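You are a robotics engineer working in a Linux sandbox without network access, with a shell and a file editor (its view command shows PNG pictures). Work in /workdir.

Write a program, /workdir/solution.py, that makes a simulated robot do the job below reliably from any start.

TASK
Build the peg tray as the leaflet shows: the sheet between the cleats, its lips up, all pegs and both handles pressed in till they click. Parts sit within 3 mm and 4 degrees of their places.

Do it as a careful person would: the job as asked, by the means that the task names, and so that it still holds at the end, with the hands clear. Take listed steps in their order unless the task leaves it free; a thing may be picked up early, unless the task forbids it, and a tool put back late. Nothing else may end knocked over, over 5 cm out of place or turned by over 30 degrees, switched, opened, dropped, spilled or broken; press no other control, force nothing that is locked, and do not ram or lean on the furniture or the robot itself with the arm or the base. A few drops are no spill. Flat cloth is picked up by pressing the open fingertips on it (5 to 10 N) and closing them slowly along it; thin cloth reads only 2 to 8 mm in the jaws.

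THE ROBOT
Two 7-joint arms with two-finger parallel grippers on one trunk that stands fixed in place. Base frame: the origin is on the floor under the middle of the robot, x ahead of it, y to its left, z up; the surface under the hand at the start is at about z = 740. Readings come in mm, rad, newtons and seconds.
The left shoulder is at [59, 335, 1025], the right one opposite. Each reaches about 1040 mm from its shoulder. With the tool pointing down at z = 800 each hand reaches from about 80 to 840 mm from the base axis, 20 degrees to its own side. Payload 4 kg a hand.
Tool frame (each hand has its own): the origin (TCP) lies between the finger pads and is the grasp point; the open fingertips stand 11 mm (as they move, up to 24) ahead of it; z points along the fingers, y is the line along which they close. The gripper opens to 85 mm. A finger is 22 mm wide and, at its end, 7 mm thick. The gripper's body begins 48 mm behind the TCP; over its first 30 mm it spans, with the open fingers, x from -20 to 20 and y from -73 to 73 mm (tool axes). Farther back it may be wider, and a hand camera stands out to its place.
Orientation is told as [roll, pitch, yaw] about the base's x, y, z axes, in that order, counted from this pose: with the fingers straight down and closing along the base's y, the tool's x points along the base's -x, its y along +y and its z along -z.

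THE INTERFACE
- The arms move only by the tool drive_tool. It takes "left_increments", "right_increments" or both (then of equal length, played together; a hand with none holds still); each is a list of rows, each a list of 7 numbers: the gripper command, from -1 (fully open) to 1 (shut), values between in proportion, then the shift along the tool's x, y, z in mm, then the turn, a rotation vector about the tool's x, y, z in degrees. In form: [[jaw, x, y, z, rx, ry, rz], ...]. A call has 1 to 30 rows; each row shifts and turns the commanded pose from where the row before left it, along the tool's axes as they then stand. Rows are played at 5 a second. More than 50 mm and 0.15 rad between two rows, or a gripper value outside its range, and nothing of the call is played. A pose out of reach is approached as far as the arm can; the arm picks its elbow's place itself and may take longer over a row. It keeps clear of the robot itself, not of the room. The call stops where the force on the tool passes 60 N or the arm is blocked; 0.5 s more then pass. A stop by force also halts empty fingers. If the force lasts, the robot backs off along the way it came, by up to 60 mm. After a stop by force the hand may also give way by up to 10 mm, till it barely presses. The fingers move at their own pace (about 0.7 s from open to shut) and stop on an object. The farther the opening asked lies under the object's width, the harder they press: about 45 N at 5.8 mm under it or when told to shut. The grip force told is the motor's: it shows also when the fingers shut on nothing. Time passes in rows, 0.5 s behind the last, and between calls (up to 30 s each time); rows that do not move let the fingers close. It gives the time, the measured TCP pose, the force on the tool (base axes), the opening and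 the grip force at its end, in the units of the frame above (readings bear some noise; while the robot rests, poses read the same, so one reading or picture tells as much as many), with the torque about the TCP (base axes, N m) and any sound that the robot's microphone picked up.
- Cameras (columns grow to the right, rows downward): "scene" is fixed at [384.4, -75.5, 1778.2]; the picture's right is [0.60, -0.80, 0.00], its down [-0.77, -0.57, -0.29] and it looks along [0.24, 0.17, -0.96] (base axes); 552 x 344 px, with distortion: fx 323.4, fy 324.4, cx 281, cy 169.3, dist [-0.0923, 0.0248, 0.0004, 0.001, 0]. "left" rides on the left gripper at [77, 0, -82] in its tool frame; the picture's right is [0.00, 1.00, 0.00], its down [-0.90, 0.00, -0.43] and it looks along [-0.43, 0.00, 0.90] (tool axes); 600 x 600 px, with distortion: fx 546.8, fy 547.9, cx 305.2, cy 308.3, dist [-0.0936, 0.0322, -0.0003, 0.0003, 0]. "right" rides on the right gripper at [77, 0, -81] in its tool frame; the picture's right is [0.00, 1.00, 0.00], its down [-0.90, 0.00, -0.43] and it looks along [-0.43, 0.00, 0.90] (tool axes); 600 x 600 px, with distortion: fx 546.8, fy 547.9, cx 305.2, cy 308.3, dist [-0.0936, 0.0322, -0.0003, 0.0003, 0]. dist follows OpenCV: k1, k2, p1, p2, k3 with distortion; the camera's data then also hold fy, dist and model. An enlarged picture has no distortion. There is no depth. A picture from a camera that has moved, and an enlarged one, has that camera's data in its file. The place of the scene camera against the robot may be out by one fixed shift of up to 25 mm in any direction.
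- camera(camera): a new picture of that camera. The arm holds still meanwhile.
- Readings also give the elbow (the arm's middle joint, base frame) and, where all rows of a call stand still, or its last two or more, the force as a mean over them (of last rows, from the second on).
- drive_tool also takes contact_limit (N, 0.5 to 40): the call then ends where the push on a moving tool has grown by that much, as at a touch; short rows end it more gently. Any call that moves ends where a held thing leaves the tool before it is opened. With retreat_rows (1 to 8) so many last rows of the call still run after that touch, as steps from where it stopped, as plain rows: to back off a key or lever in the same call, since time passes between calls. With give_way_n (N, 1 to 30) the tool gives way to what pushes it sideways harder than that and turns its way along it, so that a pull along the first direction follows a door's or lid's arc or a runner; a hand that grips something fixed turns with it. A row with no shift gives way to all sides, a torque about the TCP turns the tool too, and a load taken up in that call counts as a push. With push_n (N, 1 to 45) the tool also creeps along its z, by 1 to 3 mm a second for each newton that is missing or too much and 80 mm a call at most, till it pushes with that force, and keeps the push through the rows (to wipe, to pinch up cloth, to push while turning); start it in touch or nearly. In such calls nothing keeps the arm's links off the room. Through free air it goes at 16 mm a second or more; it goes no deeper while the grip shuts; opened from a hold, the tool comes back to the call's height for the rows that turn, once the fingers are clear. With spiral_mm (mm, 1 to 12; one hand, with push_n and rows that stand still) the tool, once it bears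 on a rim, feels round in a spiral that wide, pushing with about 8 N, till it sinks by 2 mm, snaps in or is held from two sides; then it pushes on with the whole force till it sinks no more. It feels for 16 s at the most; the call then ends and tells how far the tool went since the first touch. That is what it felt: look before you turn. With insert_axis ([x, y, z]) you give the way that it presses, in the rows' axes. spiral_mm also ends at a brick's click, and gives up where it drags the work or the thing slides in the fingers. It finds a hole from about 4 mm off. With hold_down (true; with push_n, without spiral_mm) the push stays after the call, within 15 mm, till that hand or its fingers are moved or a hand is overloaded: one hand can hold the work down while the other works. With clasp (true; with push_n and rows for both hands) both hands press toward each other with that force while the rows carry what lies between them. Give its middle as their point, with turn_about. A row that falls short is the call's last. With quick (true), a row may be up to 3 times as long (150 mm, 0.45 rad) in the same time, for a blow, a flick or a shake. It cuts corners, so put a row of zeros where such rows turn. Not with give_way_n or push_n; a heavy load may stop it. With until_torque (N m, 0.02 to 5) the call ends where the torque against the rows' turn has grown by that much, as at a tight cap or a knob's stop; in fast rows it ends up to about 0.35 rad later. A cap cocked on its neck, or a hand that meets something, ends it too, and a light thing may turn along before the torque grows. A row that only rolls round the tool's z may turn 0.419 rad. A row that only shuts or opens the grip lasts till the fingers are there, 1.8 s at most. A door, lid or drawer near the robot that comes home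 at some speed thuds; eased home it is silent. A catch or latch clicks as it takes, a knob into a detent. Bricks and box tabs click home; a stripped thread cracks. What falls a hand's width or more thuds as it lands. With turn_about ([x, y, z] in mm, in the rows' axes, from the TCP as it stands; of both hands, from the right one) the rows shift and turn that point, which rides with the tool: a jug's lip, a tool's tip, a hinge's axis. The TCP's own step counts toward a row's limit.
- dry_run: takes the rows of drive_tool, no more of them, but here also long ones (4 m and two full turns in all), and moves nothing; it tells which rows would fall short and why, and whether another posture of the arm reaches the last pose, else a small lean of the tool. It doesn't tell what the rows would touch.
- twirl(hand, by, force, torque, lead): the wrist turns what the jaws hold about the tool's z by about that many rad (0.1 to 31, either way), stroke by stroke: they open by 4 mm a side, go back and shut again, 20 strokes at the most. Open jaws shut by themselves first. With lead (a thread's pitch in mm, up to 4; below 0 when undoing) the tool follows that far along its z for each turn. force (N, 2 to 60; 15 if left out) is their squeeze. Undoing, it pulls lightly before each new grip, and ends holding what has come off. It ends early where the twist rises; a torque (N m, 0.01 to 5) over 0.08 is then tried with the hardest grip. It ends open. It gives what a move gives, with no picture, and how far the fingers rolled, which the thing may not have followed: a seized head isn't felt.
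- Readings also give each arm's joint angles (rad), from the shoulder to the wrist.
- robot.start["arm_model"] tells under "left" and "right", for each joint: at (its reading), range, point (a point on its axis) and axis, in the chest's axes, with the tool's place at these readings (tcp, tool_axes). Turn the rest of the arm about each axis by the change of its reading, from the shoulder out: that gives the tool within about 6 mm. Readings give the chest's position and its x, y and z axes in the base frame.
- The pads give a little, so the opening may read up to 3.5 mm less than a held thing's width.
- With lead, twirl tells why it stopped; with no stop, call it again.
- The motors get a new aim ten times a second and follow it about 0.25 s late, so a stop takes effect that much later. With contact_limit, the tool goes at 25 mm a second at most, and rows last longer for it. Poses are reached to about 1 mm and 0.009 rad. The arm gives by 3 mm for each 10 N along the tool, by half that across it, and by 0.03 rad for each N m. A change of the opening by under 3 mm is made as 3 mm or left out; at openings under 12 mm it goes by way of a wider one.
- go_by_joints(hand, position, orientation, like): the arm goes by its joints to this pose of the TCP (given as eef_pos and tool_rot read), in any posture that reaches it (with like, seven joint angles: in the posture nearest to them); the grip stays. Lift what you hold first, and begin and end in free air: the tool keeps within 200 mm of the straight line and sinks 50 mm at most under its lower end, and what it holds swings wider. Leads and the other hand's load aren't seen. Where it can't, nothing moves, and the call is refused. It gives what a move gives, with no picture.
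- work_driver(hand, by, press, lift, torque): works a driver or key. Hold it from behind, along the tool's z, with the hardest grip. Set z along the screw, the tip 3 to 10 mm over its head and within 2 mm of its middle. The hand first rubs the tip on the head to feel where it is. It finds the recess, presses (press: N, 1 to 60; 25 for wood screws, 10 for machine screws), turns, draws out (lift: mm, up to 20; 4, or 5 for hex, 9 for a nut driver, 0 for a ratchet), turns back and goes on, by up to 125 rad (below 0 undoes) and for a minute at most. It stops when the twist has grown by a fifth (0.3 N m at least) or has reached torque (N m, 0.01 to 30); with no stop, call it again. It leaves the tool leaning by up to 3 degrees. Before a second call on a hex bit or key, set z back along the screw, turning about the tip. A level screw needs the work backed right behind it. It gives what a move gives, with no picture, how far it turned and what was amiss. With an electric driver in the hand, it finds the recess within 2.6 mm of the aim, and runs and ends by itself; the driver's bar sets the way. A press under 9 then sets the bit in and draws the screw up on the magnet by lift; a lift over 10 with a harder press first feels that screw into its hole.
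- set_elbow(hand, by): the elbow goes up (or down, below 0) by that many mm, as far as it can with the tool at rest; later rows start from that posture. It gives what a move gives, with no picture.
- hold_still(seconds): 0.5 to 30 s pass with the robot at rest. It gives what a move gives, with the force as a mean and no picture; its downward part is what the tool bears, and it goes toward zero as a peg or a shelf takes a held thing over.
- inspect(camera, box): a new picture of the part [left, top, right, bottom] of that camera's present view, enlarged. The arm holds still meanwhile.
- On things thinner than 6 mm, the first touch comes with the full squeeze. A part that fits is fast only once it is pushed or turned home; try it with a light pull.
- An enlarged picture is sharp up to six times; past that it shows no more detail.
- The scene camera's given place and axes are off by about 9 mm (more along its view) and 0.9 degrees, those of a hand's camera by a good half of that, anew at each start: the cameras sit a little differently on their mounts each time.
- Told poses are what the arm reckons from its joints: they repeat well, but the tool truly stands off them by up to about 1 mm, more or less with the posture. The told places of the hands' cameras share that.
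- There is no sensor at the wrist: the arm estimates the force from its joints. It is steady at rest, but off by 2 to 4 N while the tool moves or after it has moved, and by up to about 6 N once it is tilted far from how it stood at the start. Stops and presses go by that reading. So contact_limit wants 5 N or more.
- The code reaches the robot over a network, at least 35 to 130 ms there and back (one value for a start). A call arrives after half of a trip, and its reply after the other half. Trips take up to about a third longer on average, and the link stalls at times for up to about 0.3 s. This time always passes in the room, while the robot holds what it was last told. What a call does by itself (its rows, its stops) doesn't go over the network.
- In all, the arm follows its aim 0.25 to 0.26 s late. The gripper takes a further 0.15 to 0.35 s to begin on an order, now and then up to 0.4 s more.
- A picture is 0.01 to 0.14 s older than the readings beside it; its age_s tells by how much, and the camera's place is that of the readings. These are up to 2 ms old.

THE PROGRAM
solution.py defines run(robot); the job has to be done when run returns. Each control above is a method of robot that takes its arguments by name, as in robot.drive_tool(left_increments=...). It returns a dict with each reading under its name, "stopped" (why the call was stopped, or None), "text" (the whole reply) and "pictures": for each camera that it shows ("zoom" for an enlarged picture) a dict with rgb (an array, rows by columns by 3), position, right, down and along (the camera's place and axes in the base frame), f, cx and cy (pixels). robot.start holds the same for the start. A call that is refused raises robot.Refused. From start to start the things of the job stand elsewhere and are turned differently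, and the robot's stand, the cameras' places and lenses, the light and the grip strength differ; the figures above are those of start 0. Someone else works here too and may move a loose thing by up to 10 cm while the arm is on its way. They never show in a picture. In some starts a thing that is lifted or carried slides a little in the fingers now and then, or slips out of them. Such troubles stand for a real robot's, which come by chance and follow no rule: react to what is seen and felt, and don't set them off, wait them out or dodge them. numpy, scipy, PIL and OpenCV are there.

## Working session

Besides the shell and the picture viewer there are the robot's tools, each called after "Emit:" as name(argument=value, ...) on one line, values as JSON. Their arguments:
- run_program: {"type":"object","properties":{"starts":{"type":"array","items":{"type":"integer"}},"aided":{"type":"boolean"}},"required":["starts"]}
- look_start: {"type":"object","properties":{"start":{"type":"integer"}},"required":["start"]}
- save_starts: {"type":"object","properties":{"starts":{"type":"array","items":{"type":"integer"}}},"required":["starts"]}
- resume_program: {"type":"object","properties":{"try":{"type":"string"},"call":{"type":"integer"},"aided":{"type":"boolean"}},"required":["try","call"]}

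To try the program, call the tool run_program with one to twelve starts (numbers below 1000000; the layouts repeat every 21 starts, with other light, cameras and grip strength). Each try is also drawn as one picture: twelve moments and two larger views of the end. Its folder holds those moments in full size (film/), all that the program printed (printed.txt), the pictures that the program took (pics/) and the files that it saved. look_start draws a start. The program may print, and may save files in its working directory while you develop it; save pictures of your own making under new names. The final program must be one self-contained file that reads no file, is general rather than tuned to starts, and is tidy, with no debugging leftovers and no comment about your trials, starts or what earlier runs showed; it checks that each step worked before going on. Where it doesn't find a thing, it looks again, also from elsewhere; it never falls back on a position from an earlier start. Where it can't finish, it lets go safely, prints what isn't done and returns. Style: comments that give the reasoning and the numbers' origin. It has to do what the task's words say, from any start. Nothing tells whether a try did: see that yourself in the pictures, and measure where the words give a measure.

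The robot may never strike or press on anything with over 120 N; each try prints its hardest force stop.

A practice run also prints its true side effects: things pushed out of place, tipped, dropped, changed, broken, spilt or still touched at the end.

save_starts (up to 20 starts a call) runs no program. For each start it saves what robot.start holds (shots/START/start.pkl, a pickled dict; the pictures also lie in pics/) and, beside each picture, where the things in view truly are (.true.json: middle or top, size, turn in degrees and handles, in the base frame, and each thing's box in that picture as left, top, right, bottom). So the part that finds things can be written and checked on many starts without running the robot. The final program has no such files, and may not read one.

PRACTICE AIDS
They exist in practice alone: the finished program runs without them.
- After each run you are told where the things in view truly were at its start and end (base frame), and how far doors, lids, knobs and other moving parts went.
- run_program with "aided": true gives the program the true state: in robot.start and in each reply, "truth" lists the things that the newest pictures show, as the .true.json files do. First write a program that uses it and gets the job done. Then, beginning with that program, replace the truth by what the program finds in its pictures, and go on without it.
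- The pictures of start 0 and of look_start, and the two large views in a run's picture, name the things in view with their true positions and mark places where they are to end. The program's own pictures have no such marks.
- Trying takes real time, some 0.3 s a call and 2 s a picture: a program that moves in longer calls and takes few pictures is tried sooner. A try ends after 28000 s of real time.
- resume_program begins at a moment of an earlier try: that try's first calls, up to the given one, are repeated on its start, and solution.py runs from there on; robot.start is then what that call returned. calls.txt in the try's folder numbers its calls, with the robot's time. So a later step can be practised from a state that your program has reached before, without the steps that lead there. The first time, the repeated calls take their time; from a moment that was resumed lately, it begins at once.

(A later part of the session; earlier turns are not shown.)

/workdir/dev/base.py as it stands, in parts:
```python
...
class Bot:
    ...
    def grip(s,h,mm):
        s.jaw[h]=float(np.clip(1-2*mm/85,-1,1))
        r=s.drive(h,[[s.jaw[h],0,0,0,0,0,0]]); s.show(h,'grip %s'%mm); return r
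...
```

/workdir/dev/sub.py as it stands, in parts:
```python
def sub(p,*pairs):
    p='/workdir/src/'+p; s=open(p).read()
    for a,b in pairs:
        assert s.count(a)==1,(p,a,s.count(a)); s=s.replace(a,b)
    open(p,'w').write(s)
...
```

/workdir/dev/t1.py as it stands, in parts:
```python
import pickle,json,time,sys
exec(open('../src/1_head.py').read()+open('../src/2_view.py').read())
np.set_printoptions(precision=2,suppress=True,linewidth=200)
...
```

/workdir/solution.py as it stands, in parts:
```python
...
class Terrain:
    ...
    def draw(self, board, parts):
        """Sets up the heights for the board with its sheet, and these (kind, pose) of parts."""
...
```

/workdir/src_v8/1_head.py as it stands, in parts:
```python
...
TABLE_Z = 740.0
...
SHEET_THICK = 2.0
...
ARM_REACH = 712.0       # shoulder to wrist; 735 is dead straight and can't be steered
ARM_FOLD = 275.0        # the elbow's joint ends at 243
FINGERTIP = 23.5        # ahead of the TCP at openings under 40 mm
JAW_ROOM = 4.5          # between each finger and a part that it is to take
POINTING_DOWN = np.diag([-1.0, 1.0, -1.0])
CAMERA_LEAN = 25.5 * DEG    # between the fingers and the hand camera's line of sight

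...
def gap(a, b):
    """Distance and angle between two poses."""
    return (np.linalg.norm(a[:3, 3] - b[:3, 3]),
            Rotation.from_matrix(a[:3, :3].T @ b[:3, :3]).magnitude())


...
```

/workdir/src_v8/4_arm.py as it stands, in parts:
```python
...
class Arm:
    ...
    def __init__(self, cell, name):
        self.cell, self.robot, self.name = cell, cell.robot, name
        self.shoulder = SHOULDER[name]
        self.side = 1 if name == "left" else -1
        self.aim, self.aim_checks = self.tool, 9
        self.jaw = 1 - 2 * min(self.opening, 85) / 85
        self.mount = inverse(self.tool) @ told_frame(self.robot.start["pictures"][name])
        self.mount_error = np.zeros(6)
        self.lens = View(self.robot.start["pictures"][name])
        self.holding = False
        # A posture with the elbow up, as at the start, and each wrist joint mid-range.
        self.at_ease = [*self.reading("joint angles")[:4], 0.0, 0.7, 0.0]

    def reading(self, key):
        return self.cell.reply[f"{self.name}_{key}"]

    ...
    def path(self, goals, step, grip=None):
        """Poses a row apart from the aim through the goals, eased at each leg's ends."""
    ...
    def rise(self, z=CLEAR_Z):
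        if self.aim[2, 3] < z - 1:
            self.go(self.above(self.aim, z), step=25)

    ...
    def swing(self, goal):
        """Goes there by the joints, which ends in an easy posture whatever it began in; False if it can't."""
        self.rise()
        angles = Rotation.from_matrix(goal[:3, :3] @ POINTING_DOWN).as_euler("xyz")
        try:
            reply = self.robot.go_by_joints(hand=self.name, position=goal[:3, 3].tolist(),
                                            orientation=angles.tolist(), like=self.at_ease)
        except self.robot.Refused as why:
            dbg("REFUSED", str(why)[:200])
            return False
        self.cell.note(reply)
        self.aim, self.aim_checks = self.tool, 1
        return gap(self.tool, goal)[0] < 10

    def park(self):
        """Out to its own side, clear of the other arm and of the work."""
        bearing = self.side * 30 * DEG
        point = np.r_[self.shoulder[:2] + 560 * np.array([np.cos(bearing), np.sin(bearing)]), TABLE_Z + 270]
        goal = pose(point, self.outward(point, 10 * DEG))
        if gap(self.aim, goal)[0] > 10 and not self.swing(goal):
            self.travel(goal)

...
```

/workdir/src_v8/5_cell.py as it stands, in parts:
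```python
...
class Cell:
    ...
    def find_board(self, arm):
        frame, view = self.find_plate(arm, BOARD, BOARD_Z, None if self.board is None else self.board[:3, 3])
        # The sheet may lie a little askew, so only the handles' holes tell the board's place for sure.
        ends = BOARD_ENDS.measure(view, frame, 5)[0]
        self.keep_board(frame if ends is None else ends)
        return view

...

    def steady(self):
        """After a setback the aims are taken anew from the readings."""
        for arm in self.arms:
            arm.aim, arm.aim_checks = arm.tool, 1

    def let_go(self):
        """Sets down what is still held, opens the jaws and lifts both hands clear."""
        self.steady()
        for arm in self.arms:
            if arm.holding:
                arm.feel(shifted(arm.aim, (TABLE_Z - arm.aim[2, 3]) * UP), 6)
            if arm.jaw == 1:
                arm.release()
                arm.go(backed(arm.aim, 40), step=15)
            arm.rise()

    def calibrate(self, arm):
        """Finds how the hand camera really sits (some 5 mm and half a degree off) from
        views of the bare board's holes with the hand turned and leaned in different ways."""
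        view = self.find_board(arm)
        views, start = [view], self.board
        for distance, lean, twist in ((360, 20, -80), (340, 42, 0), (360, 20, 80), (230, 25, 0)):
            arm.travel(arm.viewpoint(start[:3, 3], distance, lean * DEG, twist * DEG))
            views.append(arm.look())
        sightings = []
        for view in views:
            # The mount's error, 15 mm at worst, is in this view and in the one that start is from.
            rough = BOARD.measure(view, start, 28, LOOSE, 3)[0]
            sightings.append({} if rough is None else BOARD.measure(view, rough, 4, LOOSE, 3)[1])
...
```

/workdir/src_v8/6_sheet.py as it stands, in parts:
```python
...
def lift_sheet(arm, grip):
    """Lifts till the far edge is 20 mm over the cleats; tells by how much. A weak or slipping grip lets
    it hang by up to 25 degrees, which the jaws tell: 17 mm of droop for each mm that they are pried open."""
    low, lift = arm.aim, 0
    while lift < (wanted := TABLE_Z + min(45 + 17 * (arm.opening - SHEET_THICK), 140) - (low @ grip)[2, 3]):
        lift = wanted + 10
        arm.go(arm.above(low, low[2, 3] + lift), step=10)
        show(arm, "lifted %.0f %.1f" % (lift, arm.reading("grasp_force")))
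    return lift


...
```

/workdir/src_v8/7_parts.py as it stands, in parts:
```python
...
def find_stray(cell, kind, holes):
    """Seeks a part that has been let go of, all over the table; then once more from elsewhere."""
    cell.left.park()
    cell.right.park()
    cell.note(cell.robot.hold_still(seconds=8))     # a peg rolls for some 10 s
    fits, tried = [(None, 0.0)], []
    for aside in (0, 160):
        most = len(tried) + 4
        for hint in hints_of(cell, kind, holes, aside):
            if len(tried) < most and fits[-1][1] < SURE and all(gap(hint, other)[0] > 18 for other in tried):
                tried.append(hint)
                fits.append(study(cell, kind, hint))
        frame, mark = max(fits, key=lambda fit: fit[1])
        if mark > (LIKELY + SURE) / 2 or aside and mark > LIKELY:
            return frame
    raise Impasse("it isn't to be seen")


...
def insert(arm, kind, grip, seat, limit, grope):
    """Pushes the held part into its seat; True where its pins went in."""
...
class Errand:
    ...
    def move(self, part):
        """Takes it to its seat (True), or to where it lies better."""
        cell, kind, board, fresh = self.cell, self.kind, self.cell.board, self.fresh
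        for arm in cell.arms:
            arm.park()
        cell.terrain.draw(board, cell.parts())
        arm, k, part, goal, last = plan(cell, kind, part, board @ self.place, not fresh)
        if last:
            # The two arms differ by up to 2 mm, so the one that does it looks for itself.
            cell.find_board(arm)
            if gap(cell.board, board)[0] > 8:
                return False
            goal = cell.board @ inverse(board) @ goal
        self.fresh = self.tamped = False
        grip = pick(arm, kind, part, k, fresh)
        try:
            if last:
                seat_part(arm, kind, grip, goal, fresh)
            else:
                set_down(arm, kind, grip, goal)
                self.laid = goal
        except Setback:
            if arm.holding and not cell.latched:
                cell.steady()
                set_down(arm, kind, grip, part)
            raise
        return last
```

```bash
cd /workdir; for d in runs/03[3-9]* runs/04*; do [ -f $d/log.txt ] && grep -H -E "SETBACK|SHORT|REFUSED" $d/log.txt | grep -v induced | sed -E 's/runs\///; s/\/log.txt:/ /; s/ [0-9]+ $//; s/(SHORT .) .*row [0-9]+: (.{25}).*/\1 \2/' | cut -c1-130 | sort | uniq -c; done | grep -v start77 | head -120
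```

```text
     32 033_start21 REFUSED it found no way there; nothing moved
      6 033_start22 REFUSED it found no way there; nothing moved
      2 033_start23 REFUSED it found no way there; nothing moved
      6 033_start24 REFUSED it found no way there; nothing moved
      1 033_start25 SETBACK right camera too few of the board's holes were seen 17
      1 033_start25 SETBACK right camera too few of the board's holes were seen 28
      1 033_start25 SETBACK right camera too few of the board's holes were seen 39
      4 033_start26 REFUSED it found no way there; nothing moved
      7 033_start27 REFUSED it found no way there; nothing moved
      1 033_start27 SETBACK sheet it slipped out of the jaws 42
      6 033_start28 REFUSED it found no way there; nothing moved
      1 033_start28 SETBACK part 2 of 8, a peg it slipped out of the jaws 116
      2 033_start29 REFUSED it found no way there; nothing moved
      1 033_start29 SETBACK sheet the sheet doesn't lie between the cleats 53
      5 033_start30 REFUSED it found no way there; nothing moved
      1 033_start30 SETBACK part 3 of 8, a peg it slipped out of the jaws 157
      1 033_start30 SETBACK part 4 of 8, a peg it slipped out of the jaws 272
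      3 033_start31 REFUSED it found no way there; nothing moved
     10 033_start32 REFUSED it found no way there; nothing moved
      1 033_start32 SETBACK part 5 of 8, a peg it slipped out of the jaws 228
     18 034_start33 REFUSED it found no way there; nothing moved
      5 034_start34 REFUSED it found no way there; nothing moved
      1 034_start35 REFUSED it found no way there; nothing moved
     13 034_start36 REFUSED it found no way there; nothing moved
      1 034_start37 REFUSED it found no way there; nothing moved
     10 034_start38 REFUSED it found no way there; nothing moved
      1 034_start39 SETBACK sheet it slipped out of the jaws 44
      1 034_start39 SETBACK sheet the board isn't where it was 117
      1 034_start39 SETBACK sheet the board isn't where it was 141
      1 034_start39 SETBACK sheet the board isn't where it was 165
      1 034_start39 SETBACK sheet the board isn't where it was 186
      1 034_start39 SETBACK sheet the board isn't where it was 69
      1 034_start39 SETBACK sheet the board isn't where it was 93
     16 034_start42 REFUSED it found no way there; nothing moved
      4 034_start43 REFUSED it found no way there; nothing moved
     10 034_start44 REFUSED it found no way there; nothing moved
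      7 034_start46 REFUSED it found no way there; nothing moved
      1 037_start13 SETBACK sheet it slipped out of the jaws 92
      1 037_start15 SETBACK sheet it slipped out of the jaws 105
      1 037_start15 SETBACK sheet it slipped out of the jaws 82
      1 037_start3 SETBACK sheet it slipped out of the jaws 41
     10 038_start39 REFUSED it found no way there; nothing moved
      1 038_start39 SETBACK peg it slipped out of the jaws
      1 038_start47    SHORT r joint 7 at its end (1 is 
      8 038_start47 REFUSED it found no way there; nothing moved
      1 038_start47 SETBACK peg it slipped out of the jaws
      1 038_start47 SETBACK peg the right arm can't reach there
      9 038_start48 REFUSED it found no way there; nothing moved
      5 038_start50 REFUSED it found no way there; nothing moved
      1 038_start50 SETBACK sheet the sheet doesn't lie between the cleats
      8 038_start51 REFUSED it found no way there; nothing moved
      5 038_start52 REFUSED it found no way there; nothing moved
      4 038_start53 REFUSED it found no way there; nothing moved
     44 038_start54 REFUSED it found no way there; nothing moved
      5 038_start55 REFUSED it found no way there; nothing moved
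      1 038_start55 SETBACK sheet the sheet isn't where it was
     19 038_start57 REFUSED it found no way there; nothing moved
     13 041_start21 REFUSED it found no way there; nothing moved
      1 041_start21 SETBACK sheet the sheet isn't where it was
     19 041_start33 REFUSED it found no way there; nothing moved
     23 041_start36 REFUSED it found no way there; nothing moved
      1 041_start36 SETBACK peg it slipped out of the jaws
      2 041_start44 REFUSED it found no way there; nothing moved
     18 041_start54 REFUSED it found no way there; nothing moved
      9 041_start57 REFUSED it found no way there; nothing moved
     10 042_start39 REFUSED it found no way there; nothing moved
      1 042_start39 SETBACK sheet the sheet isn't where it was
      4 042_start47 REFUSED it found no way there; nothing moved
      1 042_start47 SETBACK peg it slipped out of the jaws
      2 042_start50 REFUSED it found no way there; nothing moved
      1 046_start68 REFUSED it found no way there; nothing moved
      1 046_start68 SETBACK sheet it slipped out of the jaws
      1 046_start68 SETBACK sheet the left arm was stopped: stopped in row 2 (left hand): the arm was blocked; the commanded pose is now t
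      1 046_start69 REFUSED it found no way there; nothing moved
      9 046_start71 REFUSED it found no way there; nothing moved
      1 046_start71 SETBACK peg it slipped out of the jaws
      1 046_start71 SETBACK sheet the sheet doesn't lie between the cleats
      9 046_start72 REFUSED it found no way there; nothing moved
      2 046_start73 REFUSED it found no way there; nothing moved
      9 046_start74 REFUSED it found no way there; nothing moved
     21 046_start75 REFUSED it found no way there; nothing moved
      1 046_start75 SETBACK peg it slipped out of the jaws
      6 046_start76 REFUSED it found no way there; nothing moved
     15 046_start78 REFUSED it found no way there; nothing moved
      9 046_start79 REFUSED it found no way there; nothing moved
      1 046_start79 SETBACK peg it slipped out of the jaws
      1 046_start79 SETBACK sheet it slipped out of the jaws
```

```bash
cd /workdir; python3 - <<'E'
import sys; sys.path.insert(0,'dev')
from sub import sub
sub('1_head.py',('''ARM_FOLD = 275.0        # the elbow's joint ends at 243
''','''ARM_FOLD = 275.0        # the elbow's joint ends at 243
# Joint angles of either arm with the elbow up and outward, and every joint far from its ends.
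# The same pose with the shoulder half a turn round would leave joint 1 no room to reach across.
AT_EASE = [-0.25, 0.5, -0.9, 1.45, 0.0, 0.7, 0.0]
'''))
sub('4_arm.py',('''        # A posture with the elbow up, as at the start, and each wrist joint mid-range.
        self.at_ease = [*self.reading("joint angles")[:4], 0.0, 0.7, 0.0]
''',''),('like=self.at_ease','like=AT_EASE'),
('''        """Out to its own side, clear of the other arm and of the work."""''','''        """Out to its own side, clear of the other arm and of the work, and into an easy posture."""'''),
('''        if gap(self.aim, goal)[0] > 10 and not self.swing(goal):
''','''        twisted = abs(np.subtract(self.reading("joint angles"), AT_EASE)).max() > np.pi / 2
        if (twisted or gap(self.aim, goal)[0] > 10) and not self.swing(goal):
'''))
sub('5_cell.py',('''    def steady(self):''','''    def park(self):
        for arm in self.arms:
            arm.park()

    def steady(self):'''),
('''        """Sets down what is still held, opens the jaws and lifts both hands clear."""''','''        """Sets down what is still held, opens the jaws and takes both hands clear."""'''),
('''            arm.rise()

    def calibrate''','''            arm.rise()
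        self.park()

    def calibrate'''),
('''        view = self.find_board(arm)
        views, start''','''        self.park()
        view = self.find_board(arm)
        views, start'''))
sub('7_parts.py',('''    cell.left.park()
    cell.right.park()
''','''    cell.park()
'''),('''        for arm in cell.arms:
            arm.park()
        cell.terrain.draw(board''','''        cell.park()
        cell.terrain.draw(board'''))
sub('6_sheet.py',('''    """Lifts till the far edge is 20 mm over the cleats; tells by how much. A weak or slipping grip lets
    it hang by up to 25 degrees, which the jaws tell: 17 mm of droop for each mm that they are pried open."""
    low, lift = arm.aim, 0
    while lift < (wanted := TABLE_Z + min(45 + 17 * (arm.opening - SHEET_THICK), 140) - (low @ grip)[2, 3]):
''','''    """Lifts till the far edge is 20 mm over the cleats; tells by how much. A weak or slipping grip
    lets it hang by up to 25 degrees, which pries the jaws open. The harder they press, the less of the
    lip can be left in them for that; so the droop is about 1 mm for each mm of prying and N of grip."""
    def height():
        return TABLE_Z + min(45 + (arm.opening - SHEET_THICK) * arm.reading("grasp_force"), 140)

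    low, lift = arm.aim, 0
    while lift < (wanted := height() - (low @ grip)[2, 3]):
'''))
E
dev/mk.sh; grep -n "at_ease" solution.py
```

```text
(no output)
```

Emit:
run_program(starts=[77,68,71,75,47,39,56,35,80,81,82,83], aided=true)

```text
start 77: the program ran to its end; ended at 1086 s after 497 calls; force stops 0; side effects: none; picture: runs/050_start77/film.png
truly, at the start (base frame, mm): tray board middle [694.0, 180.0, 750.0], turned 7.0 degrees; facing sheet middle [692.0, 449.0, 749.0], turned 175.0 degrees; locating peg middle [555.0, -2.0, 761.0], turned -90.0 degrees; locating peg middle [555.0, -50.0, 761.0], turned -90.0 degrees; locating peg middle [555.0, -98.0, 761.0], turned -90.0 degrees; locating peg middle [605.0, -2.0, 761.0], turned -90.0 degrees; locating peg middle [605.0, -50.0, 761.0], turned -90.0 degrees; locating peg middle [605.0, -98.0, 761.0], turned -90.0 degrees; carrying handle middle [740.0, -15.0, 775.0], turned -90.0 degrees; carrying handle middle [740.0, -85.0, 775.0], turned -90.0 degrees
truly, at the end (base frame, mm): tray board middle [695.0, 179.0, 750.0], turned 7.0 degrees; facing sheet middle [695.0, 179.0, 765.0], turned -173.0 degrees; locating peg middle [590.0, 216.0, 762.0], turned -70.0 degrees; locating peg middle [689.0, 228.0, 762.0], turned -69.0 degrees; locating peg middle [789.0, 239.0, 761.0], turned -51.0 degrees; locating peg middle [601.0, 119.0, 761.0], turned -85.0 degrees; locating peg middle [700.0, 131.0, 761.0], turned -100.0 degrees; locating peg middle [800.0, 142.0, 762.0], turned -82.0 degrees; carrying handle middle [539.0, 161.0, 775.0], turned 7.0 degrees; carrying handle middle [851.0, 197.0, 775.0], turned 6.0 degrees
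handle: the jaws shut to 0.0 mm instead of 7.8 to 11.8
The tray is built.

start 68: the program ran to its end; ended at 833 s after 450 calls; force stops 0; side effects: none; picture: runs/050_start68/film.png
truly, at the start (base frame, mm): tray board middle [671.0, 146.0, 750.0], turned -2.0 degrees; facing sheet middle [744.0, 428.0, 749.0], turned -3.0 degrees; locating peg middle [555.0, -152.0, 761.0], turned -90.0 degrees; locating peg middle [555.0, -200.0, 761.0], turned -90.0 degrees; locating peg middle [555.0, -248.0, 761.0], turned -90.0 degrees; locating peg middle [605.0, -152.0, 761.0], turned -90.0 degrees; locating peg middle [605.0, -200.0, 761.0], turned -90.0 degrees; locating peg middle [605.0, -248.0, 761.0], turned -90.0 degrees; carrying handle middle [740.0, -165.0, 775.0], turned -90.0 degrees; carrying handle middle [740.0, -235.0, 775.0], turned -90.0 degrees
truly, at the end (base frame, mm): tray board middle [673.0, 147.0, 750.0], turned -2.0 degrees; facing sheet middle [674.0, 147.0, 765.0], turned -2.0 degrees; locating peg middle [772.0, 95.0, 761.0], turned -69.0 degrees; locating peg middle [672.0, 98.0, 761.0], turned -62.0 degrees; locating peg middle [572.0, 101.0, 762.0], turned -63.0 degrees; locating peg middle [774.0, 193.0, 761.0], turned -61.0 degrees; locating peg middle [674.0, 196.0, 761.0], turned 20.0 degrees; locating peg middle [574.0, 199.0, 761.0], turned -52.0 degrees; carrying handle middle [830.0, 143.0, 775.0], turned -1.0 degrees; carrying handle middle [516.0, 151.0, 775.0], turned -2.0 degrees
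peg: it slipped out of the jaws
The tray is built.

start 71: the program ran to its end; ended at 916 s after 492 calls; force stops 0; side effects: none; picture: runs/050_start71/film.png
truly, at the start (base frame, mm): tray board middle [738.0, 173.0, 750.0], turned -22.0 degrees; facing sheet middle [758.0, 534.0, 749.0], turned -41.0 degrees; locating peg middle [605.0, -102.0, 761.0], turned -90.0 degrees; locating peg middle [605.0, -150.0, 761.0], turned -90.0 degrees; locating peg middle [605.0, -198.0, 761.0], turned -90.0 degrees; locating peg middle [655.0, -102.0, 761.0], turned -90.0 degrees; locating peg middle [655.0, -150.0, 761.0], turned -90.0 degrees; locating peg middle [655.0, -198.0, 761.0], turned -90.0 degrees; carrying handle middle [790.0, -115.0, 775.0], turned -90.0 degrees; carrying handle middle [790.0, -185.0, 775.0], turned -90.0 degrees
truly, at the end (base frame, mm): tray board middle [730.0, 172.0, 750.0], turned -22.0 degrees; facing sheet middle [731.0, 172.0, 765.0], turned -22.0 degrees; locating peg middle [804.0, 88.0, 762.0], turned -71.0 degrees; locating peg middle [711.0, 126.0, 762.0], turned -71.0 degrees; locating peg middle [619.0, 164.0, 761.0], turned -64.0 degrees; locating peg middle [841.0, 179.0, 762.0], turned -59.0 degrees; locating peg middle [749.0, 217.0, 762.0], turned -61.0 degrees; locating peg middle [656.0, 255.0, 762.0], turned -62.0 degrees; carrying handle middle [875.0, 112.0, 775.0], turned -22.0 degrees; carrying handle middle [585.0, 231.0, 775.0], turned -22.0 degrees
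sheet: the sheet doesn't lie between the cleats
peg: the left arm was stopped: stopped in row 6 (left hand): the arm was blocked; the commanded pose is now the measured one
The tray is built.

start 75: the program ran to its end; ended at 843 s after 468 calls; force stops 0; side effects: none; picture: runs/050_start75/film.png
truly, at the start (base frame, mm): tray board middle [711.0, 255.0, 750.0], turned -92.0 degrees; facing sheet middle [738.0, 602.0, 749.0], turned 6.0 degrees; locating peg middle [555.0, -52.0, 761.0], turned -90.0 degrees; locating peg middle [555.0, -100.0, 761.0], turned -90.0 degrees; locating peg middle [555.0, -148.0, 761.0], turned -90.0 degrees; locating peg middle [605.0, -52.0, 761.0], turned -90.0 degrees; locating peg middle [605.0, -100.0, 761.0], turned -90.0 degrees; locating peg middle [605.0, -148.0, 761.0], turned -90.0 degrees; carrying handle middle [740.0, -65.0, 775.0], turned -90.0 degrees; carrying handle middle [740.0, -135.0, 775.0], turned -90.0 degrees
truly, at the end (base frame, mm): tray board middle [713.0, 255.0, 750.0], turned -92.0 degrees; facing sheet middle [713.0, 254.0, 765.0], turned -92.0 degrees; locating peg middle [661.0, 157.0, 762.0], turned -58.0 degrees; locating peg middle [664.0, 257.0, 762.0], turned -94.0 degrees; locating peg middle [667.0, 357.0, 762.0], turned -46.0 degrees; locating peg middle [759.0, 154.0, 762.0], turned -66.0 degrees; locating peg middle [761.0, 254.0, 761.0], turned -65.0 degrees; locating peg middle [765.0, 354.0, 761.0], turned -46.0 degrees; carrying handle middle [717.0, 412.0, 775.0], turned -91.0 degrees; carrying handle middle [708.0, 98.0, 775.0], turned -92.0 degrees
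peg: it slipped out of the jaws
The tray is built.

start 47: the program ran to its end; ended at 837 s after 433 calls; force stops 0; side effects: none; picture: runs/050_start47/film.png
truly, at the start (base frame, mm): tray board middle [671.0, 146.0, 750.0], turned -2.0 degrees; facing sheet middle [744.0, 428.0, 749.0], turned -3.0 degrees; locating peg middle [555.0, -152.0, 761.0], turned -90.0 degrees; locating peg middle [555.0, -200.0, 761.0], turned -90.0 degrees; locating peg middle [555.0, -248.0, 761.0], turned -90.0 degrees; locating peg middle [605.0, -152.0, 761.0], turned -90.0 degrees; locating peg middle [605.0, -200.0, 761.0], turned -90.0 degrees; locating peg middle [605.0, -248.0, 761.0], turned -90.0 degrees; carrying handle middle [740.0, -165.0, 775.0], turned -90.0 degrees; carrying handle middle [740.0, -235.0, 775.0], turned -90.0 degrees
truly, at the end (base frame, mm): tray board middle [671.0, 145.0, 750.0], turned -2.0 degrees; facing sheet middle [671.0, 145.0, 765.0], turned -2.0 degrees; locating peg middle [573.0, 196.0, 762.0], turned -60.0 degrees; locating peg middle [673.0, 194.0, 761.0], turned -53.0 degrees; locating peg middle [773.0, 191.0, 761.0], turned -55.0 degrees; locating peg middle [570.0, 99.0, 761.0], turned -67.0 degrees; locating peg middle [670.0, 96.0, 762.0], turned -62.0 degrees; locating peg middle [770.0, 93.0, 762.0], turned -63.0 degrees; carrying handle middle [828.0, 141.0, 775.0], turned -1.0 degrees; carrying handle middle [514.0, 149.0, 775.0], turned -1.0 degrees
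peg: it slipped out of the jaws
The tray is built.

start 39: the program ran to its end; ended at 732 s after 427 calls; force stops 0; side effects: none; picture: runs/050_start39/film.png
truly, at the start (base frame, mm): tray board middle [677.0, 202.0, 750.0], turned 71.0 degrees; facing sheet middle [709.0, 561.0, 749.0], turned -177.0 degrees; locating peg middle [555.0, -52.0, 761.0], turned -90.0 degrees; locating peg middle [555.0, -100.0, 761.0], turned -90.0 degrees; locating peg middle [555.0, -148.0, 761.0], turned -90.0 degrees; locating peg middle [605.0, -52.0, 761.0], turned -90.0 degrees; locating peg middle [605.0, -100.0, 761.0], turned -90.0 degrees; locating peg middle [605.0, -148.0, 761.0], turned -90.0 degrees; carrying handle middle [740.0, -65.0, 775.0], turned -90.0 degrees; carrying handle middle [740.0, -135.0, 775.0], turned -90.0 degrees
truly, at the end (base frame, mm): tray board middle [677.0, 201.0, 750.0], turned 71.0 degrees; facing sheet middle [677.0, 201.0, 765.0], turned -109.0 degrees; locating peg middle [598.0, 122.0, 761.0], turned -74.0 degrees; locating peg middle [630.0, 216.0, 762.0], turned -59.0 degrees; locating peg middle [663.0, 311.0, 761.0], turned -43.0 degrees; locating peg middle [691.0, 90.0, 761.0], turned -69.0 degrees; locating peg middle [723.0, 185.0, 761.0], turned -59.0 degrees; locating peg middle [755.0, 279.0, 761.0], turned -60.0 degrees; carrying handle middle [727.0, 349.0, 775.0], turned -109.0 degrees; carrying handle middle [626.0, 52.0, 775.0], turned -109.0 degrees
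sheet: it slipped out of the jaws
The tray is built.

start 56: the program ran to its end; ended at 2211 s after 753 calls; force stops 0; side effects: none; picture: runs/050_start56/film.png
truly, at the start (base frame, mm): tray board middle [694.0, 180.0, 750.0], turned 7.0 degrees; facing sheet middle [692.0, 449.0, 749.0], turned 175.0 degrees; locating peg middle [555.0, -2.0, 761.0], turned -90.0 degrees; locating peg middle [555.0, -50.0, 761.0], turned -90.0 degrees; locating peg middle [555.0, -98.0, 761.0], turned -90.0 degrees; locating peg middle [605.0, -2.0, 761.0], turned -90.0 degrees; locating peg middle [605.0, -50.0, 761.0], turned -90.0 degrees; locating peg middle [605.0, -98.0, 761.0], turned -90.0 degrees; carrying handle middle [740.0, -15.0, 775.0], turned -90.0 degrees; carrying handle middle [740.0, -85.0, 775.0], turned -90.0 degrees
truly, at the end (base frame, mm): tray board middle [695.0, 180.0, 750.0], turned 7.0 degrees; facing sheet middle [695.0, 180.0, 765.0], turned -174.0 degrees; locating peg middle [590.0, 218.0, 761.0], turned -71.0 degrees; locating peg middle [689.0, 229.0, 762.0], turned -69.0 degrees; locating peg middle [788.0, 240.0, 761.0], turned -56.0 degrees; locating peg middle [601.0, 120.0, 761.0], turned -87.0 degrees; locating peg middle [700.0, 132.0, 761.0], turned -103.0 degrees; locating peg middle [800.0, 143.0, 762.0], turned -83.0 degrees; carrying handle middle [539.0, 162.0, 775.0], turned 7.0 degrees; carrying handle middle [740.0, -85.0, 775.0], turned -90.0 degrees; leaflet middle [1001.0, 239.0, 873.0], turned -87.0 degrees
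sheet: the jaws shut to 0.0 mm instead of 0.8 to 3.2
handle: it isn't where it was
handle: it isn't to be seen
handle: it isn't to be seen
handle: it isn't to be seen
handle: it isn't to be seen

start 35: the program ran to its end; ended at 657 s after 370 calls; force stops 0; side effects: none; picture: runs/050_start35/film.png
truly, at the start (base frame, mm): tray board middle [694.0, 180.0, 750.0], turned 7.0 degrees; facing sheet middle [692.0, 449.0, 749.0], turned 175.0 degrees; locating peg middle [555.0, -2.0, 761.0], turned -90.0 degrees; locating peg middle [555.0, -50.0, 761.0], turned -90.0 degrees; locating peg middle [555.0, -98.0, 761.0], turned -90.0 degrees; locating peg middle [605.0, -2.0, 761.0], turned -90.0 degrees; locating peg middle [605.0, -50.0, 761.0], turned -90.0 degrees; locating peg middle [605.0, -98.0, 761.0], turned -90.0 degrees; carrying handle middle [740.0, -15.0, 775.0], turned -90.0 degrees; carrying handle middle [740.0, -85.0, 775.0], turned -90.0 degrees
truly, at the end (base frame, mm): tray board middle [695.0, 181.0, 750.0], turned 7.0 degrees; facing sheet middle [695.0, 181.0, 765.0], turned -173.0 degrees; locating peg middle [590.0, 218.0, 762.0], turned -73.0 degrees; locating peg middle [689.0, 229.0, 761.0], turned -70.0 degrees; locating peg middle [788.0, 241.0, 762.0], turned -54.0 degrees; locating peg middle [601.0, 121.0, 761.0], turned -76.0 degrees; locating peg middle [700.0, 132.0, 762.0], turned -64.0 degrees; locating peg middle [800.0, 143.0, 761.0], turned -63.0 degrees; carrying handle middle [851.0, 199.0, 775.0], turned 7.0 degrees; carrying handle middle [539.0, 163.0, 775.0], turned 6.0 degrees
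The tray is built.

start 80: the program ran to its end; ended at 675 s after 397 calls; force stops 0; side effects: none; picture: runs/050_start80/film.png
truly, at the start (base frame, mm): tray board middle [686.0, 162.0, 750.0], turned -10.0 degrees; facing sheet middle [660.0, 575.0, 749.0], turned -112.0 degrees; locating peg middle [555.0, -2.0, 761.0], turned -90.0 degrees; locating peg middle [555.0, -50.0, 761.0], turned -90.0 degrees; locating peg middle [555.0, -98.0, 761.0], turned -90.0 degrees; locating peg middle [605.0, -2.0, 761.0], turned -90.0 degrees; locating peg middle [605.0, -50.0, 761.0], turned -90.0 degrees; locating peg middle [605.0, -98.0, 761.0], turned -90.0 degrees; carrying handle middle [740.0, -15.0, 775.0], turned -90.0 degrees; carrying handle middle [740.0, -85.0, 775.0], turned -90.0 degrees
truly, at the end (base frame, mm): tray board middle [687.0, 161.0, 750.0], turned -10.0 degrees; facing sheet middle [688.0, 161.0, 765.0], turned 170.0 degrees; locating peg middle [777.0, 96.0, 761.0], turned -74.0 degrees; locating peg middle [679.0, 113.0, 762.0], turned -72.0 degrees; locating peg middle [580.0, 130.0, 762.0], turned -72.0 degrees; locating peg middle [794.0, 193.0, 761.0], turned -65.0 degrees; locating peg middle [695.0, 210.0, 761.0], turned -67.0 degrees; locating peg middle [597.0, 227.0, 762.0], turned -59.0 degrees; carrying handle middle [842.0, 135.0, 775.0], turned -10.0 degrees; carrying handle middle [532.0, 188.0, 775.0], turned -10.0 degrees
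The tray is built.

start 81: the program ran to its end; ended at 677 s after 406 calls; force stops 0; side effects: none; picture: runs/050_start81/film.png
truly, at the start (base frame, mm): tray board middle [677.0, 202.0, 750.0], turned 71.0 degrees; facing sheet middle [709.0, 561.0, 749.0], turned -177.0 degrees; locating peg middle [555.0, -52.0, 761.0], turned -90.0 degrees; locating peg middle [555.0, -100.0, 761.0], turned -90.0 degrees; locating peg middle [555.0, -148.0, 761.0], turned -90.0 degrees; locating peg middle [605.0, -52.0, 761.0], turned -90.0 degrees; locating peg middle [605.0, -100.0, 761.0], turned -90.0 degrees; locating peg middle [605.0, -148.0, 761.0], turned -90.0 degrees; carrying handle middle [740.0, -65.0, 775.0], turned -90.0 degrees; carrying handle middle [740.0, -135.0, 775.0], turned -90.0 degrees
truly, at the end (base frame, mm): tray board middle [677.0, 201.0, 750.0], turned 71.0 degrees; facing sheet middle [677.0, 201.0, 765.0], turned -109.0 degrees; locating peg middle [598.0, 122.0, 761.0], turned -69.0 degrees; locating peg middle [631.0, 217.0, 761.0], turned -59.0 degrees; locating peg middle [663.0, 311.0, 761.0], turned -41.0 degrees; locating peg middle [691.0, 90.0, 761.0], turned -69.0 degrees; locating peg middle [723.0, 185.0, 761.0], turned -59.0 degrees; locating peg middle [756.0, 279.0, 761.0], turned -59.0 degrees; carrying handle middle [728.0, 349.0, 775.0], turned -109.0 degrees; carrying handle middle [626.0, 52.0, 775.0], turned -109.0 degrees
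The tray is built.

start 82: the program ran to its end; ended at 677 s after 381 calls; force stops 0; side effects: none; picture: runs/050_start82/film.png
truly, at the start (base frame, mm): tray board middle [713.0, 188.0, 750.0], turned -61.0 degrees; facing sheet middle [667.0, 532.0, 749.0], turned -11.0 degrees; locating peg middle [555.0, -52.0, 761.0], turned -90.0 degrees; locating peg middle [555.0, -100.0, 761.0], turned -90.0 degrees; locating peg middle [555.0, -148.0, 761.0], turned -90.0 degrees; locating peg middle [605.0, -52.0, 761.0], turned -90.0 degrees; locating peg middle [605.0, -100.0, 761.0], turned -90.0 degrees; locating peg middle [605.0, -148.0, 761.0], turned -90.0 degrees; carrying handle middle [740.0, -65.0, 775.0], turned -90.0 degrees; carrying handle middle [740.0, -135.0, 775.0], turned -90.0 degrees
truly, at the end (base frame, mm): tray board middle [713.0, 188.0, 750.0], turned -61.0 degrees; facing sheet middle [713.0, 188.0, 765.0], turned -62.0 degrees; locating peg middle [718.0, 77.0, 762.0], turned -70.0 degrees; locating peg middle [670.0, 164.0, 761.0], turned -62.0 degrees; locating peg middle [622.0, 252.0, 762.0], turned -53.0 degrees; locating peg middle [804.0, 124.0, 761.0], turned -61.0 degrees; locating peg middle [756.0, 211.0, 761.0], turned -61.0 degrees; locating peg middle [708.0, 299.0, 761.0], turned -50.0 degrees; carrying handle middle [638.0, 326.0, 775.0], turned -61.0 degrees; carrying handle middle [788.0, 50.0, 775.0], turned -61.0 degrees
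The tray is built.

start 83: the program ran to its end; ended at 768 s after 417 calls; force stops 0; side effects: none; picture: runs/050_start83/film.png
truly, at the start (base frame, mm): tray board middle [662.0, 161.0, 750.0], turned 83.0 degrees; facing sheet middle [713.0, 483.0, 749.0], turned -9.0 degrees; locating peg middle [555.0, -102.0, 761.0], turned -90.0 degrees; locating peg middle [555.0, -150.0, 761.0], turned -90.0 degrees; locating peg middle [555.0, -198.0, 761.0], turned -90.0 degrees; locating peg middle [605.0, -102.0, 761.0], turned -90.0 degrees; locating peg middle [605.0, -150.0, 761.0], turned -90.0 degrees; locating peg middle [605.0, -198.0, 761.0], turned -90.0 degrees; carrying handle middle [740.0, -115.0, 775.0], turned -90.0 degrees; carrying handle middle [740.0, -185.0, 775.0], turned -90.0 degrees
truly, at the end (base frame, mm): tray board middle [662.0, 161.0, 750.0], turned 83.0 degrees; facing sheet middle [663.0, 161.0, 765.0], turned -97.0 degrees; locating peg middle [602.0, 67.0, 762.0], turned -76.0 degrees; locating peg middle [613.0, 167.0, 762.0], turned -58.0 degrees; locating peg middle [625.0, 266.0, 761.0], turned -48.0 degrees; locating peg middle [699.0, 56.0, 762.0], turned -76.0 degrees; locating peg middle [711.0, 155.0, 761.0], turned -66.0 degrees; locating peg middle [722.0, 255.0, 762.0], turned -57.0 degrees; carrying handle middle [680.0, 317.0, 775.0], turned -97.0 degrees; carrying handle middle [644.0, 5.0, 775.0], turned -96.0 degrees
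The tray is built.
```

```bash
cd /workdir; grep -E "^found" runs/050_start56/log.txt | cut -c1-600; sed -n '/^PART 7/,$p' runs/050_start56/log.txt | cut -c1-230 | head -70
```

```text
found <[604.7  -2.1 758. ] y-6.8 t0.0> <[554.7  -2.3 758. ] y7.7 t0.0> <[605.  -50.3 758. ] y0.3 t0.0> <[554.8 -50.3 758. ] y5.7 t0.0> <[605.  -98.3 758. ] y0.1 t0.0> <[555.  -98.4 758. ] y2.9 t0.0> <[736.3  70.1 756. ] y6.5 t0.0> <[739.6 -14.5 756. ] y-0.4 t0.0>
PART 7 313 556.20
plan left stop 0 cost 1.77 true True hold <[ 0.  -4.3 53.6] y0.0 t24.0> pick <[735.8  74.3 809.6] y-173.5 t24.0> put <[845.4 197.8 809.6] y-83.5 t24.0> goal tilt 0.00
refit <[734.8  77.8 756. ] y-173.6 t0.0> 0.44
SETBACK handle it isn't where it was 321 
hints 1.26 [737.56  69.47] 1.05 [ 480.42 -163.95] 1.03 [741.02 -30.74] 1.02 [480.41  -2.5 ] 1.01 [643.24 264.88] 1.01 [742.77 276.82]
   view left heading 29 <[622.7   6.9 947.8] y28.6 t8.2> [0.232, 1.091, -1.223, 0.85, 1.134, 1.641, 1.635] 622.70
   view left heading -71 <[695.3 193.2 948. ] y-71.6 t8.6> [0.414, 0.908, 0.723, 0.894, -0.696, 1.466, -1.751] 633.40
studied handle <[734.1  78.5 743.6] y6.4 t0.4> tilt 0.36 mark 0.36 3
   #7 true-found [  5.84 -93.42  12.38] tilt 0 WRONG
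   view right heading 122 <[ 550.8 -274.5  905.3] y122.1 t8.5> [0.066, 0.614, 0.059, 1.48, -0.178, 1.131, -0.944] 658.60
   view right heading -78 <[452.7 -35.5 905. ] y-77.9 t8.7> [0.318, 0.726, -0.719, 1.475, 0.606, 1.251, 0.618] 664.10
studied handle <[ 474.3 -153.6  697.6] y90.1 t0.7> tilt 0.74 mark 0.35 3
   #8 true-found [265.47  68.64  58.38] tilt 0 WRONG
   view right heading 74 <[ 705.3 -157.1  920.5] y74.3 t8.5> [0.459, 0.984, 0.764, 0.838, -0.763, 1.466, -1.749] 686.60
   view right heading -26 <[623.2  26.2 921. ] y-26.0 t8.3> [0.33, 1.096, -1.04, 0.791, 1.019, 1.559, 1.698] 697.50
studied handle <[749.  -10.6 707.9] y-0.7 t33.9> tilt 33.85 mark 0.37 3
   #9 true-found [-8.17  6.12 51.29] tilt 0 WRONG
   view right heading 138 <[578.6 -90.  904.7] y138.3 t8.6> [0.396, 0.785, 0.075, 1.148, -0.19, 1.29, -1.009] 718.90
   view right heading -62 <[418.2 113.7 905.1] y-61.6 t8.7> [0.62, 0.915, -0.789, 1.133, 0.717, 1.436, 0.703] 724.80
studied handle <[456.8  -3.3 780.1] y-89.8 t24.3> tilt 155.68 mark 0.34 3
   #10 true-found [275.4  -11.73  12.17] tilt 0 WRONG
hints 1.03 [736.25  71.87] 1.03 [735.61 -28.85] 1.00 [643.83 264.77] 1.00 [743.37 276.72] 0.99 [661.97  80.94] 0.98 [691.61 270.74]
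   view left heading 93 <[651.2 134.2 923. ] y93.3 t8.4> [0.161, 0.99, -0.675, 0.822, 0.667, 1.56, 0.866] 774.40
   view left heading -107 <[681.7 390.1 922.4] y-107.0 t8.5> [-0.119, 0.913, 0.126, 0.831, -0.232, 1.477, -1.044] 780.90
studied handle <[633.8 265.9 718. ] y6.1 t0.4> tilt 0.42 mark 0.37 3
   #11 true-found [ 106.09 -280.87   38.01] tilt 0 WRONG
   view left heading -75 <[709.4 402.8 922.4] y-74.6 t8.5> [-0.012, 0.951, 0.501, 0.803, -0.552, 1.477, -1.456] 802.40
   view left heading 65 <[688.6 157.7 922.9] y65.4 t8.5> [0.058, 1.079, -0.974, 0.778, 0.962, 1.597, 1.323] 811.30
studied handle <[741.9 278.8 721.6] y6.1 t0.7> tilt 0.75 mark 0.40 3
   #12 true-found [  -1.98 -294.06   34.41] tilt 0 WRONG
   view left heading -103 <[690.7 208.2 922.4] y-103.0 t8.6> [0.257, 0.93, 0.396, 0.826, -0.464, 1.47, -1.293] 833.00
   view left heading 57 <[591.2 -28.9 923.4] y57.3 t8.5> [0.361, 1.1, -1.073, 0.801, 1.035, 1.646, 1.103] 840.90
studied handle <[658.4  74.2 717.4] y6.5 t2.7> tilt 2.73 mark 0.38 3
   #13 true-found [ 81.67 -90.08  38.6 ] tilt 0 WRONG
   view left heading 74 <[656.2 145.  923.1] y74.1 t8.4> [0.028, 1.066, -1.075, 0.906, 1.007, 1.613, 1.058] 864.20
   view left heading -86 <[682.2 401.4 923.3] y-85.8 t8.5> [-0.044, 0.883, 0.37, 0.918, -0.433, 1.424, -1.279] 871.90
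studied handle <[695.3 300.3 730.3] y6.2 t35.9> tilt 35.94 mark 0.35 3
   #14 true-found [  43.51 -304.18   29.28] tilt 0 WRONG
SETBACK handle it isn't to be seen 403 
hints 1.30 [737.07  69.73] 1.04 [ 480.37 -166.06] 1.03 [733.83 -29.25] 1.02 [480.4  -11.34] 1.01 [641.85 264.37] 1.01 [644.05 264.37]
   view left heading 29 <[622.1   7.4 947.7] y28.7 t8.5> [0.225, 1.087, -1.223, 0.866, 1.134, 1.63, 1.625] 938.90
   view left heading -71 <[695.1 193.7 947.3] y-71.3 t8.4> [0.412, 0.909, 0.723, 0.89, -0.695, 1.47, -1.756] 949.60
studied handle <[724.1  84.2 758.2] y6.3 t16.1> tilt 16.14 mark 0.27 3
   #15 true-found [ 14.6  -94.08  -1.45] tilt 0 WRONG
   view right heading 122 <[ 549.6 -277.4  905.2] y122.0 t8.6> [0.059, 0.614, 0.059, 1.482, -0.178, 1.133, -0.939] 977.20
   view right heading -78 <[453.3 -38.2 905. ] y-78.0 t8.5> [0.309, 0.728, -0.721, 1.475, 0.599, 1.251, 0.627] 982.70
studied handle <[ 454.8 -173.4  701.9] y90.2 t27.6> tilt 27.63 mark 0.33 3
   #16 true-found [276.35  88.45  56.22] tilt 0 WRONG
   view right heading 74 <[ 698.1 -156.   920.7] y74.4 t8.5> [0.476, 0.969, 0.771, 0.878, -0.763, 1.452, -1.735] 1007.30
   view right heading -26 <[615.1  27.2 921.4] y-25.5 t8.5> [0.319, 1.075, -1.028, 0.843, 1.0, 1.531, 1.679] 1018.10
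studied handle <[740.  -14.8 756.1] y-179.8 t0.1> tilt 0.10 mark 0.61 3
   #17 true-found [ 0.   -0.14 -0.15] tilt 0 
   view right heading 138 <[577.4 -99.7 905.1] y137.7 t8.4> [0.386, 0.766, 0.084, 1.185, -0.197, 1.265, -0.997] 1041.30
   view right heading -62 <[419.7 105.1 905.7] y-62.6 t8.7> [0.597, 0.902, -0.798, 1.162, 0.719, 1.426, 0.686] 1047.10
studied handle <[456.8 -11.4 780.7] y-89.8 t24.4> tilt 155.62 mark 0.35 3
   #18 true-found [275.4   -3.6   11.65] tilt 0 WRONG
hints 1.05 [735.46 -28.84] 1.01 [643.67 264.78] 1.00 [741.21 276.72] 0.98 [691.45 270.75] 0.96 [653.29  79.52] 0.96 [733.94  71.64]
   view left heading 93 <[651.  133.9 922.6] y93.2 t8.4> [0.162, 0.991, -0.675, 0.822, 0.665, 1.56, 0.869] 1101.00
   view left heading -107 <[681.3 390.5 923.8] y-107.0 t8.5> [-0.119, 0.915, 0.126, 0.82, -0.229, 1.487, -1.047] 1107.50
studied handle <[630.9 266.6 718.6] y6.0 t1.4> tilt 1.41 mark 0.36 3
   #19 true-found [ 108.68 -281.33   37.4 ] tilt 0 WRONG
   view left heading -75 <[707.5 402.9 922.9] y-75.1 t8.5> [-0.007, 0.944, 0.511, 0.822, -0.559, 1.468, -1.438] 1133.80
   view left heading 65 <[686.4 157.8 922.6] y65.3 t8.4> [0.052, 1.073, -0.974, 0.796, 0.955, 1.59, 1.318] 1142.80
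studied handle <[738.3 275.8 804.9] y-173.7 t2.7> tilt 177.33 mark 0.39 3
   #20 true-found [   1.84 -291.66  -10.92] tilt 0 WRONG
   view left heading 74 <[655.8 145.3 923. ] y74.5 t8.6> [0.044, 1.037, -0.993, 0.911, 0.941, 1.578, 1.07] 1166.70
   view left heading -86 <[681.6 401.  922.7] y-85.7 t8.3> [-0.042, 0.88, 0.367, 0.929, -0.428, 1.414, -1.281] 1174.40
studied handle <[691.3 299.6 730.3] y6.1 t35.9> tilt 35.93 mark 0.36 3
   #21 true-found [  47.49 -303.55   29.36] tilt 0 WRONG
   view left heading 57 <[581.6 -29.6 923.5] y56.8 t8.4> [0.349, 1.094, -1.103, 0.841, 1.044, 1.648, 1.079] 1196.10
```

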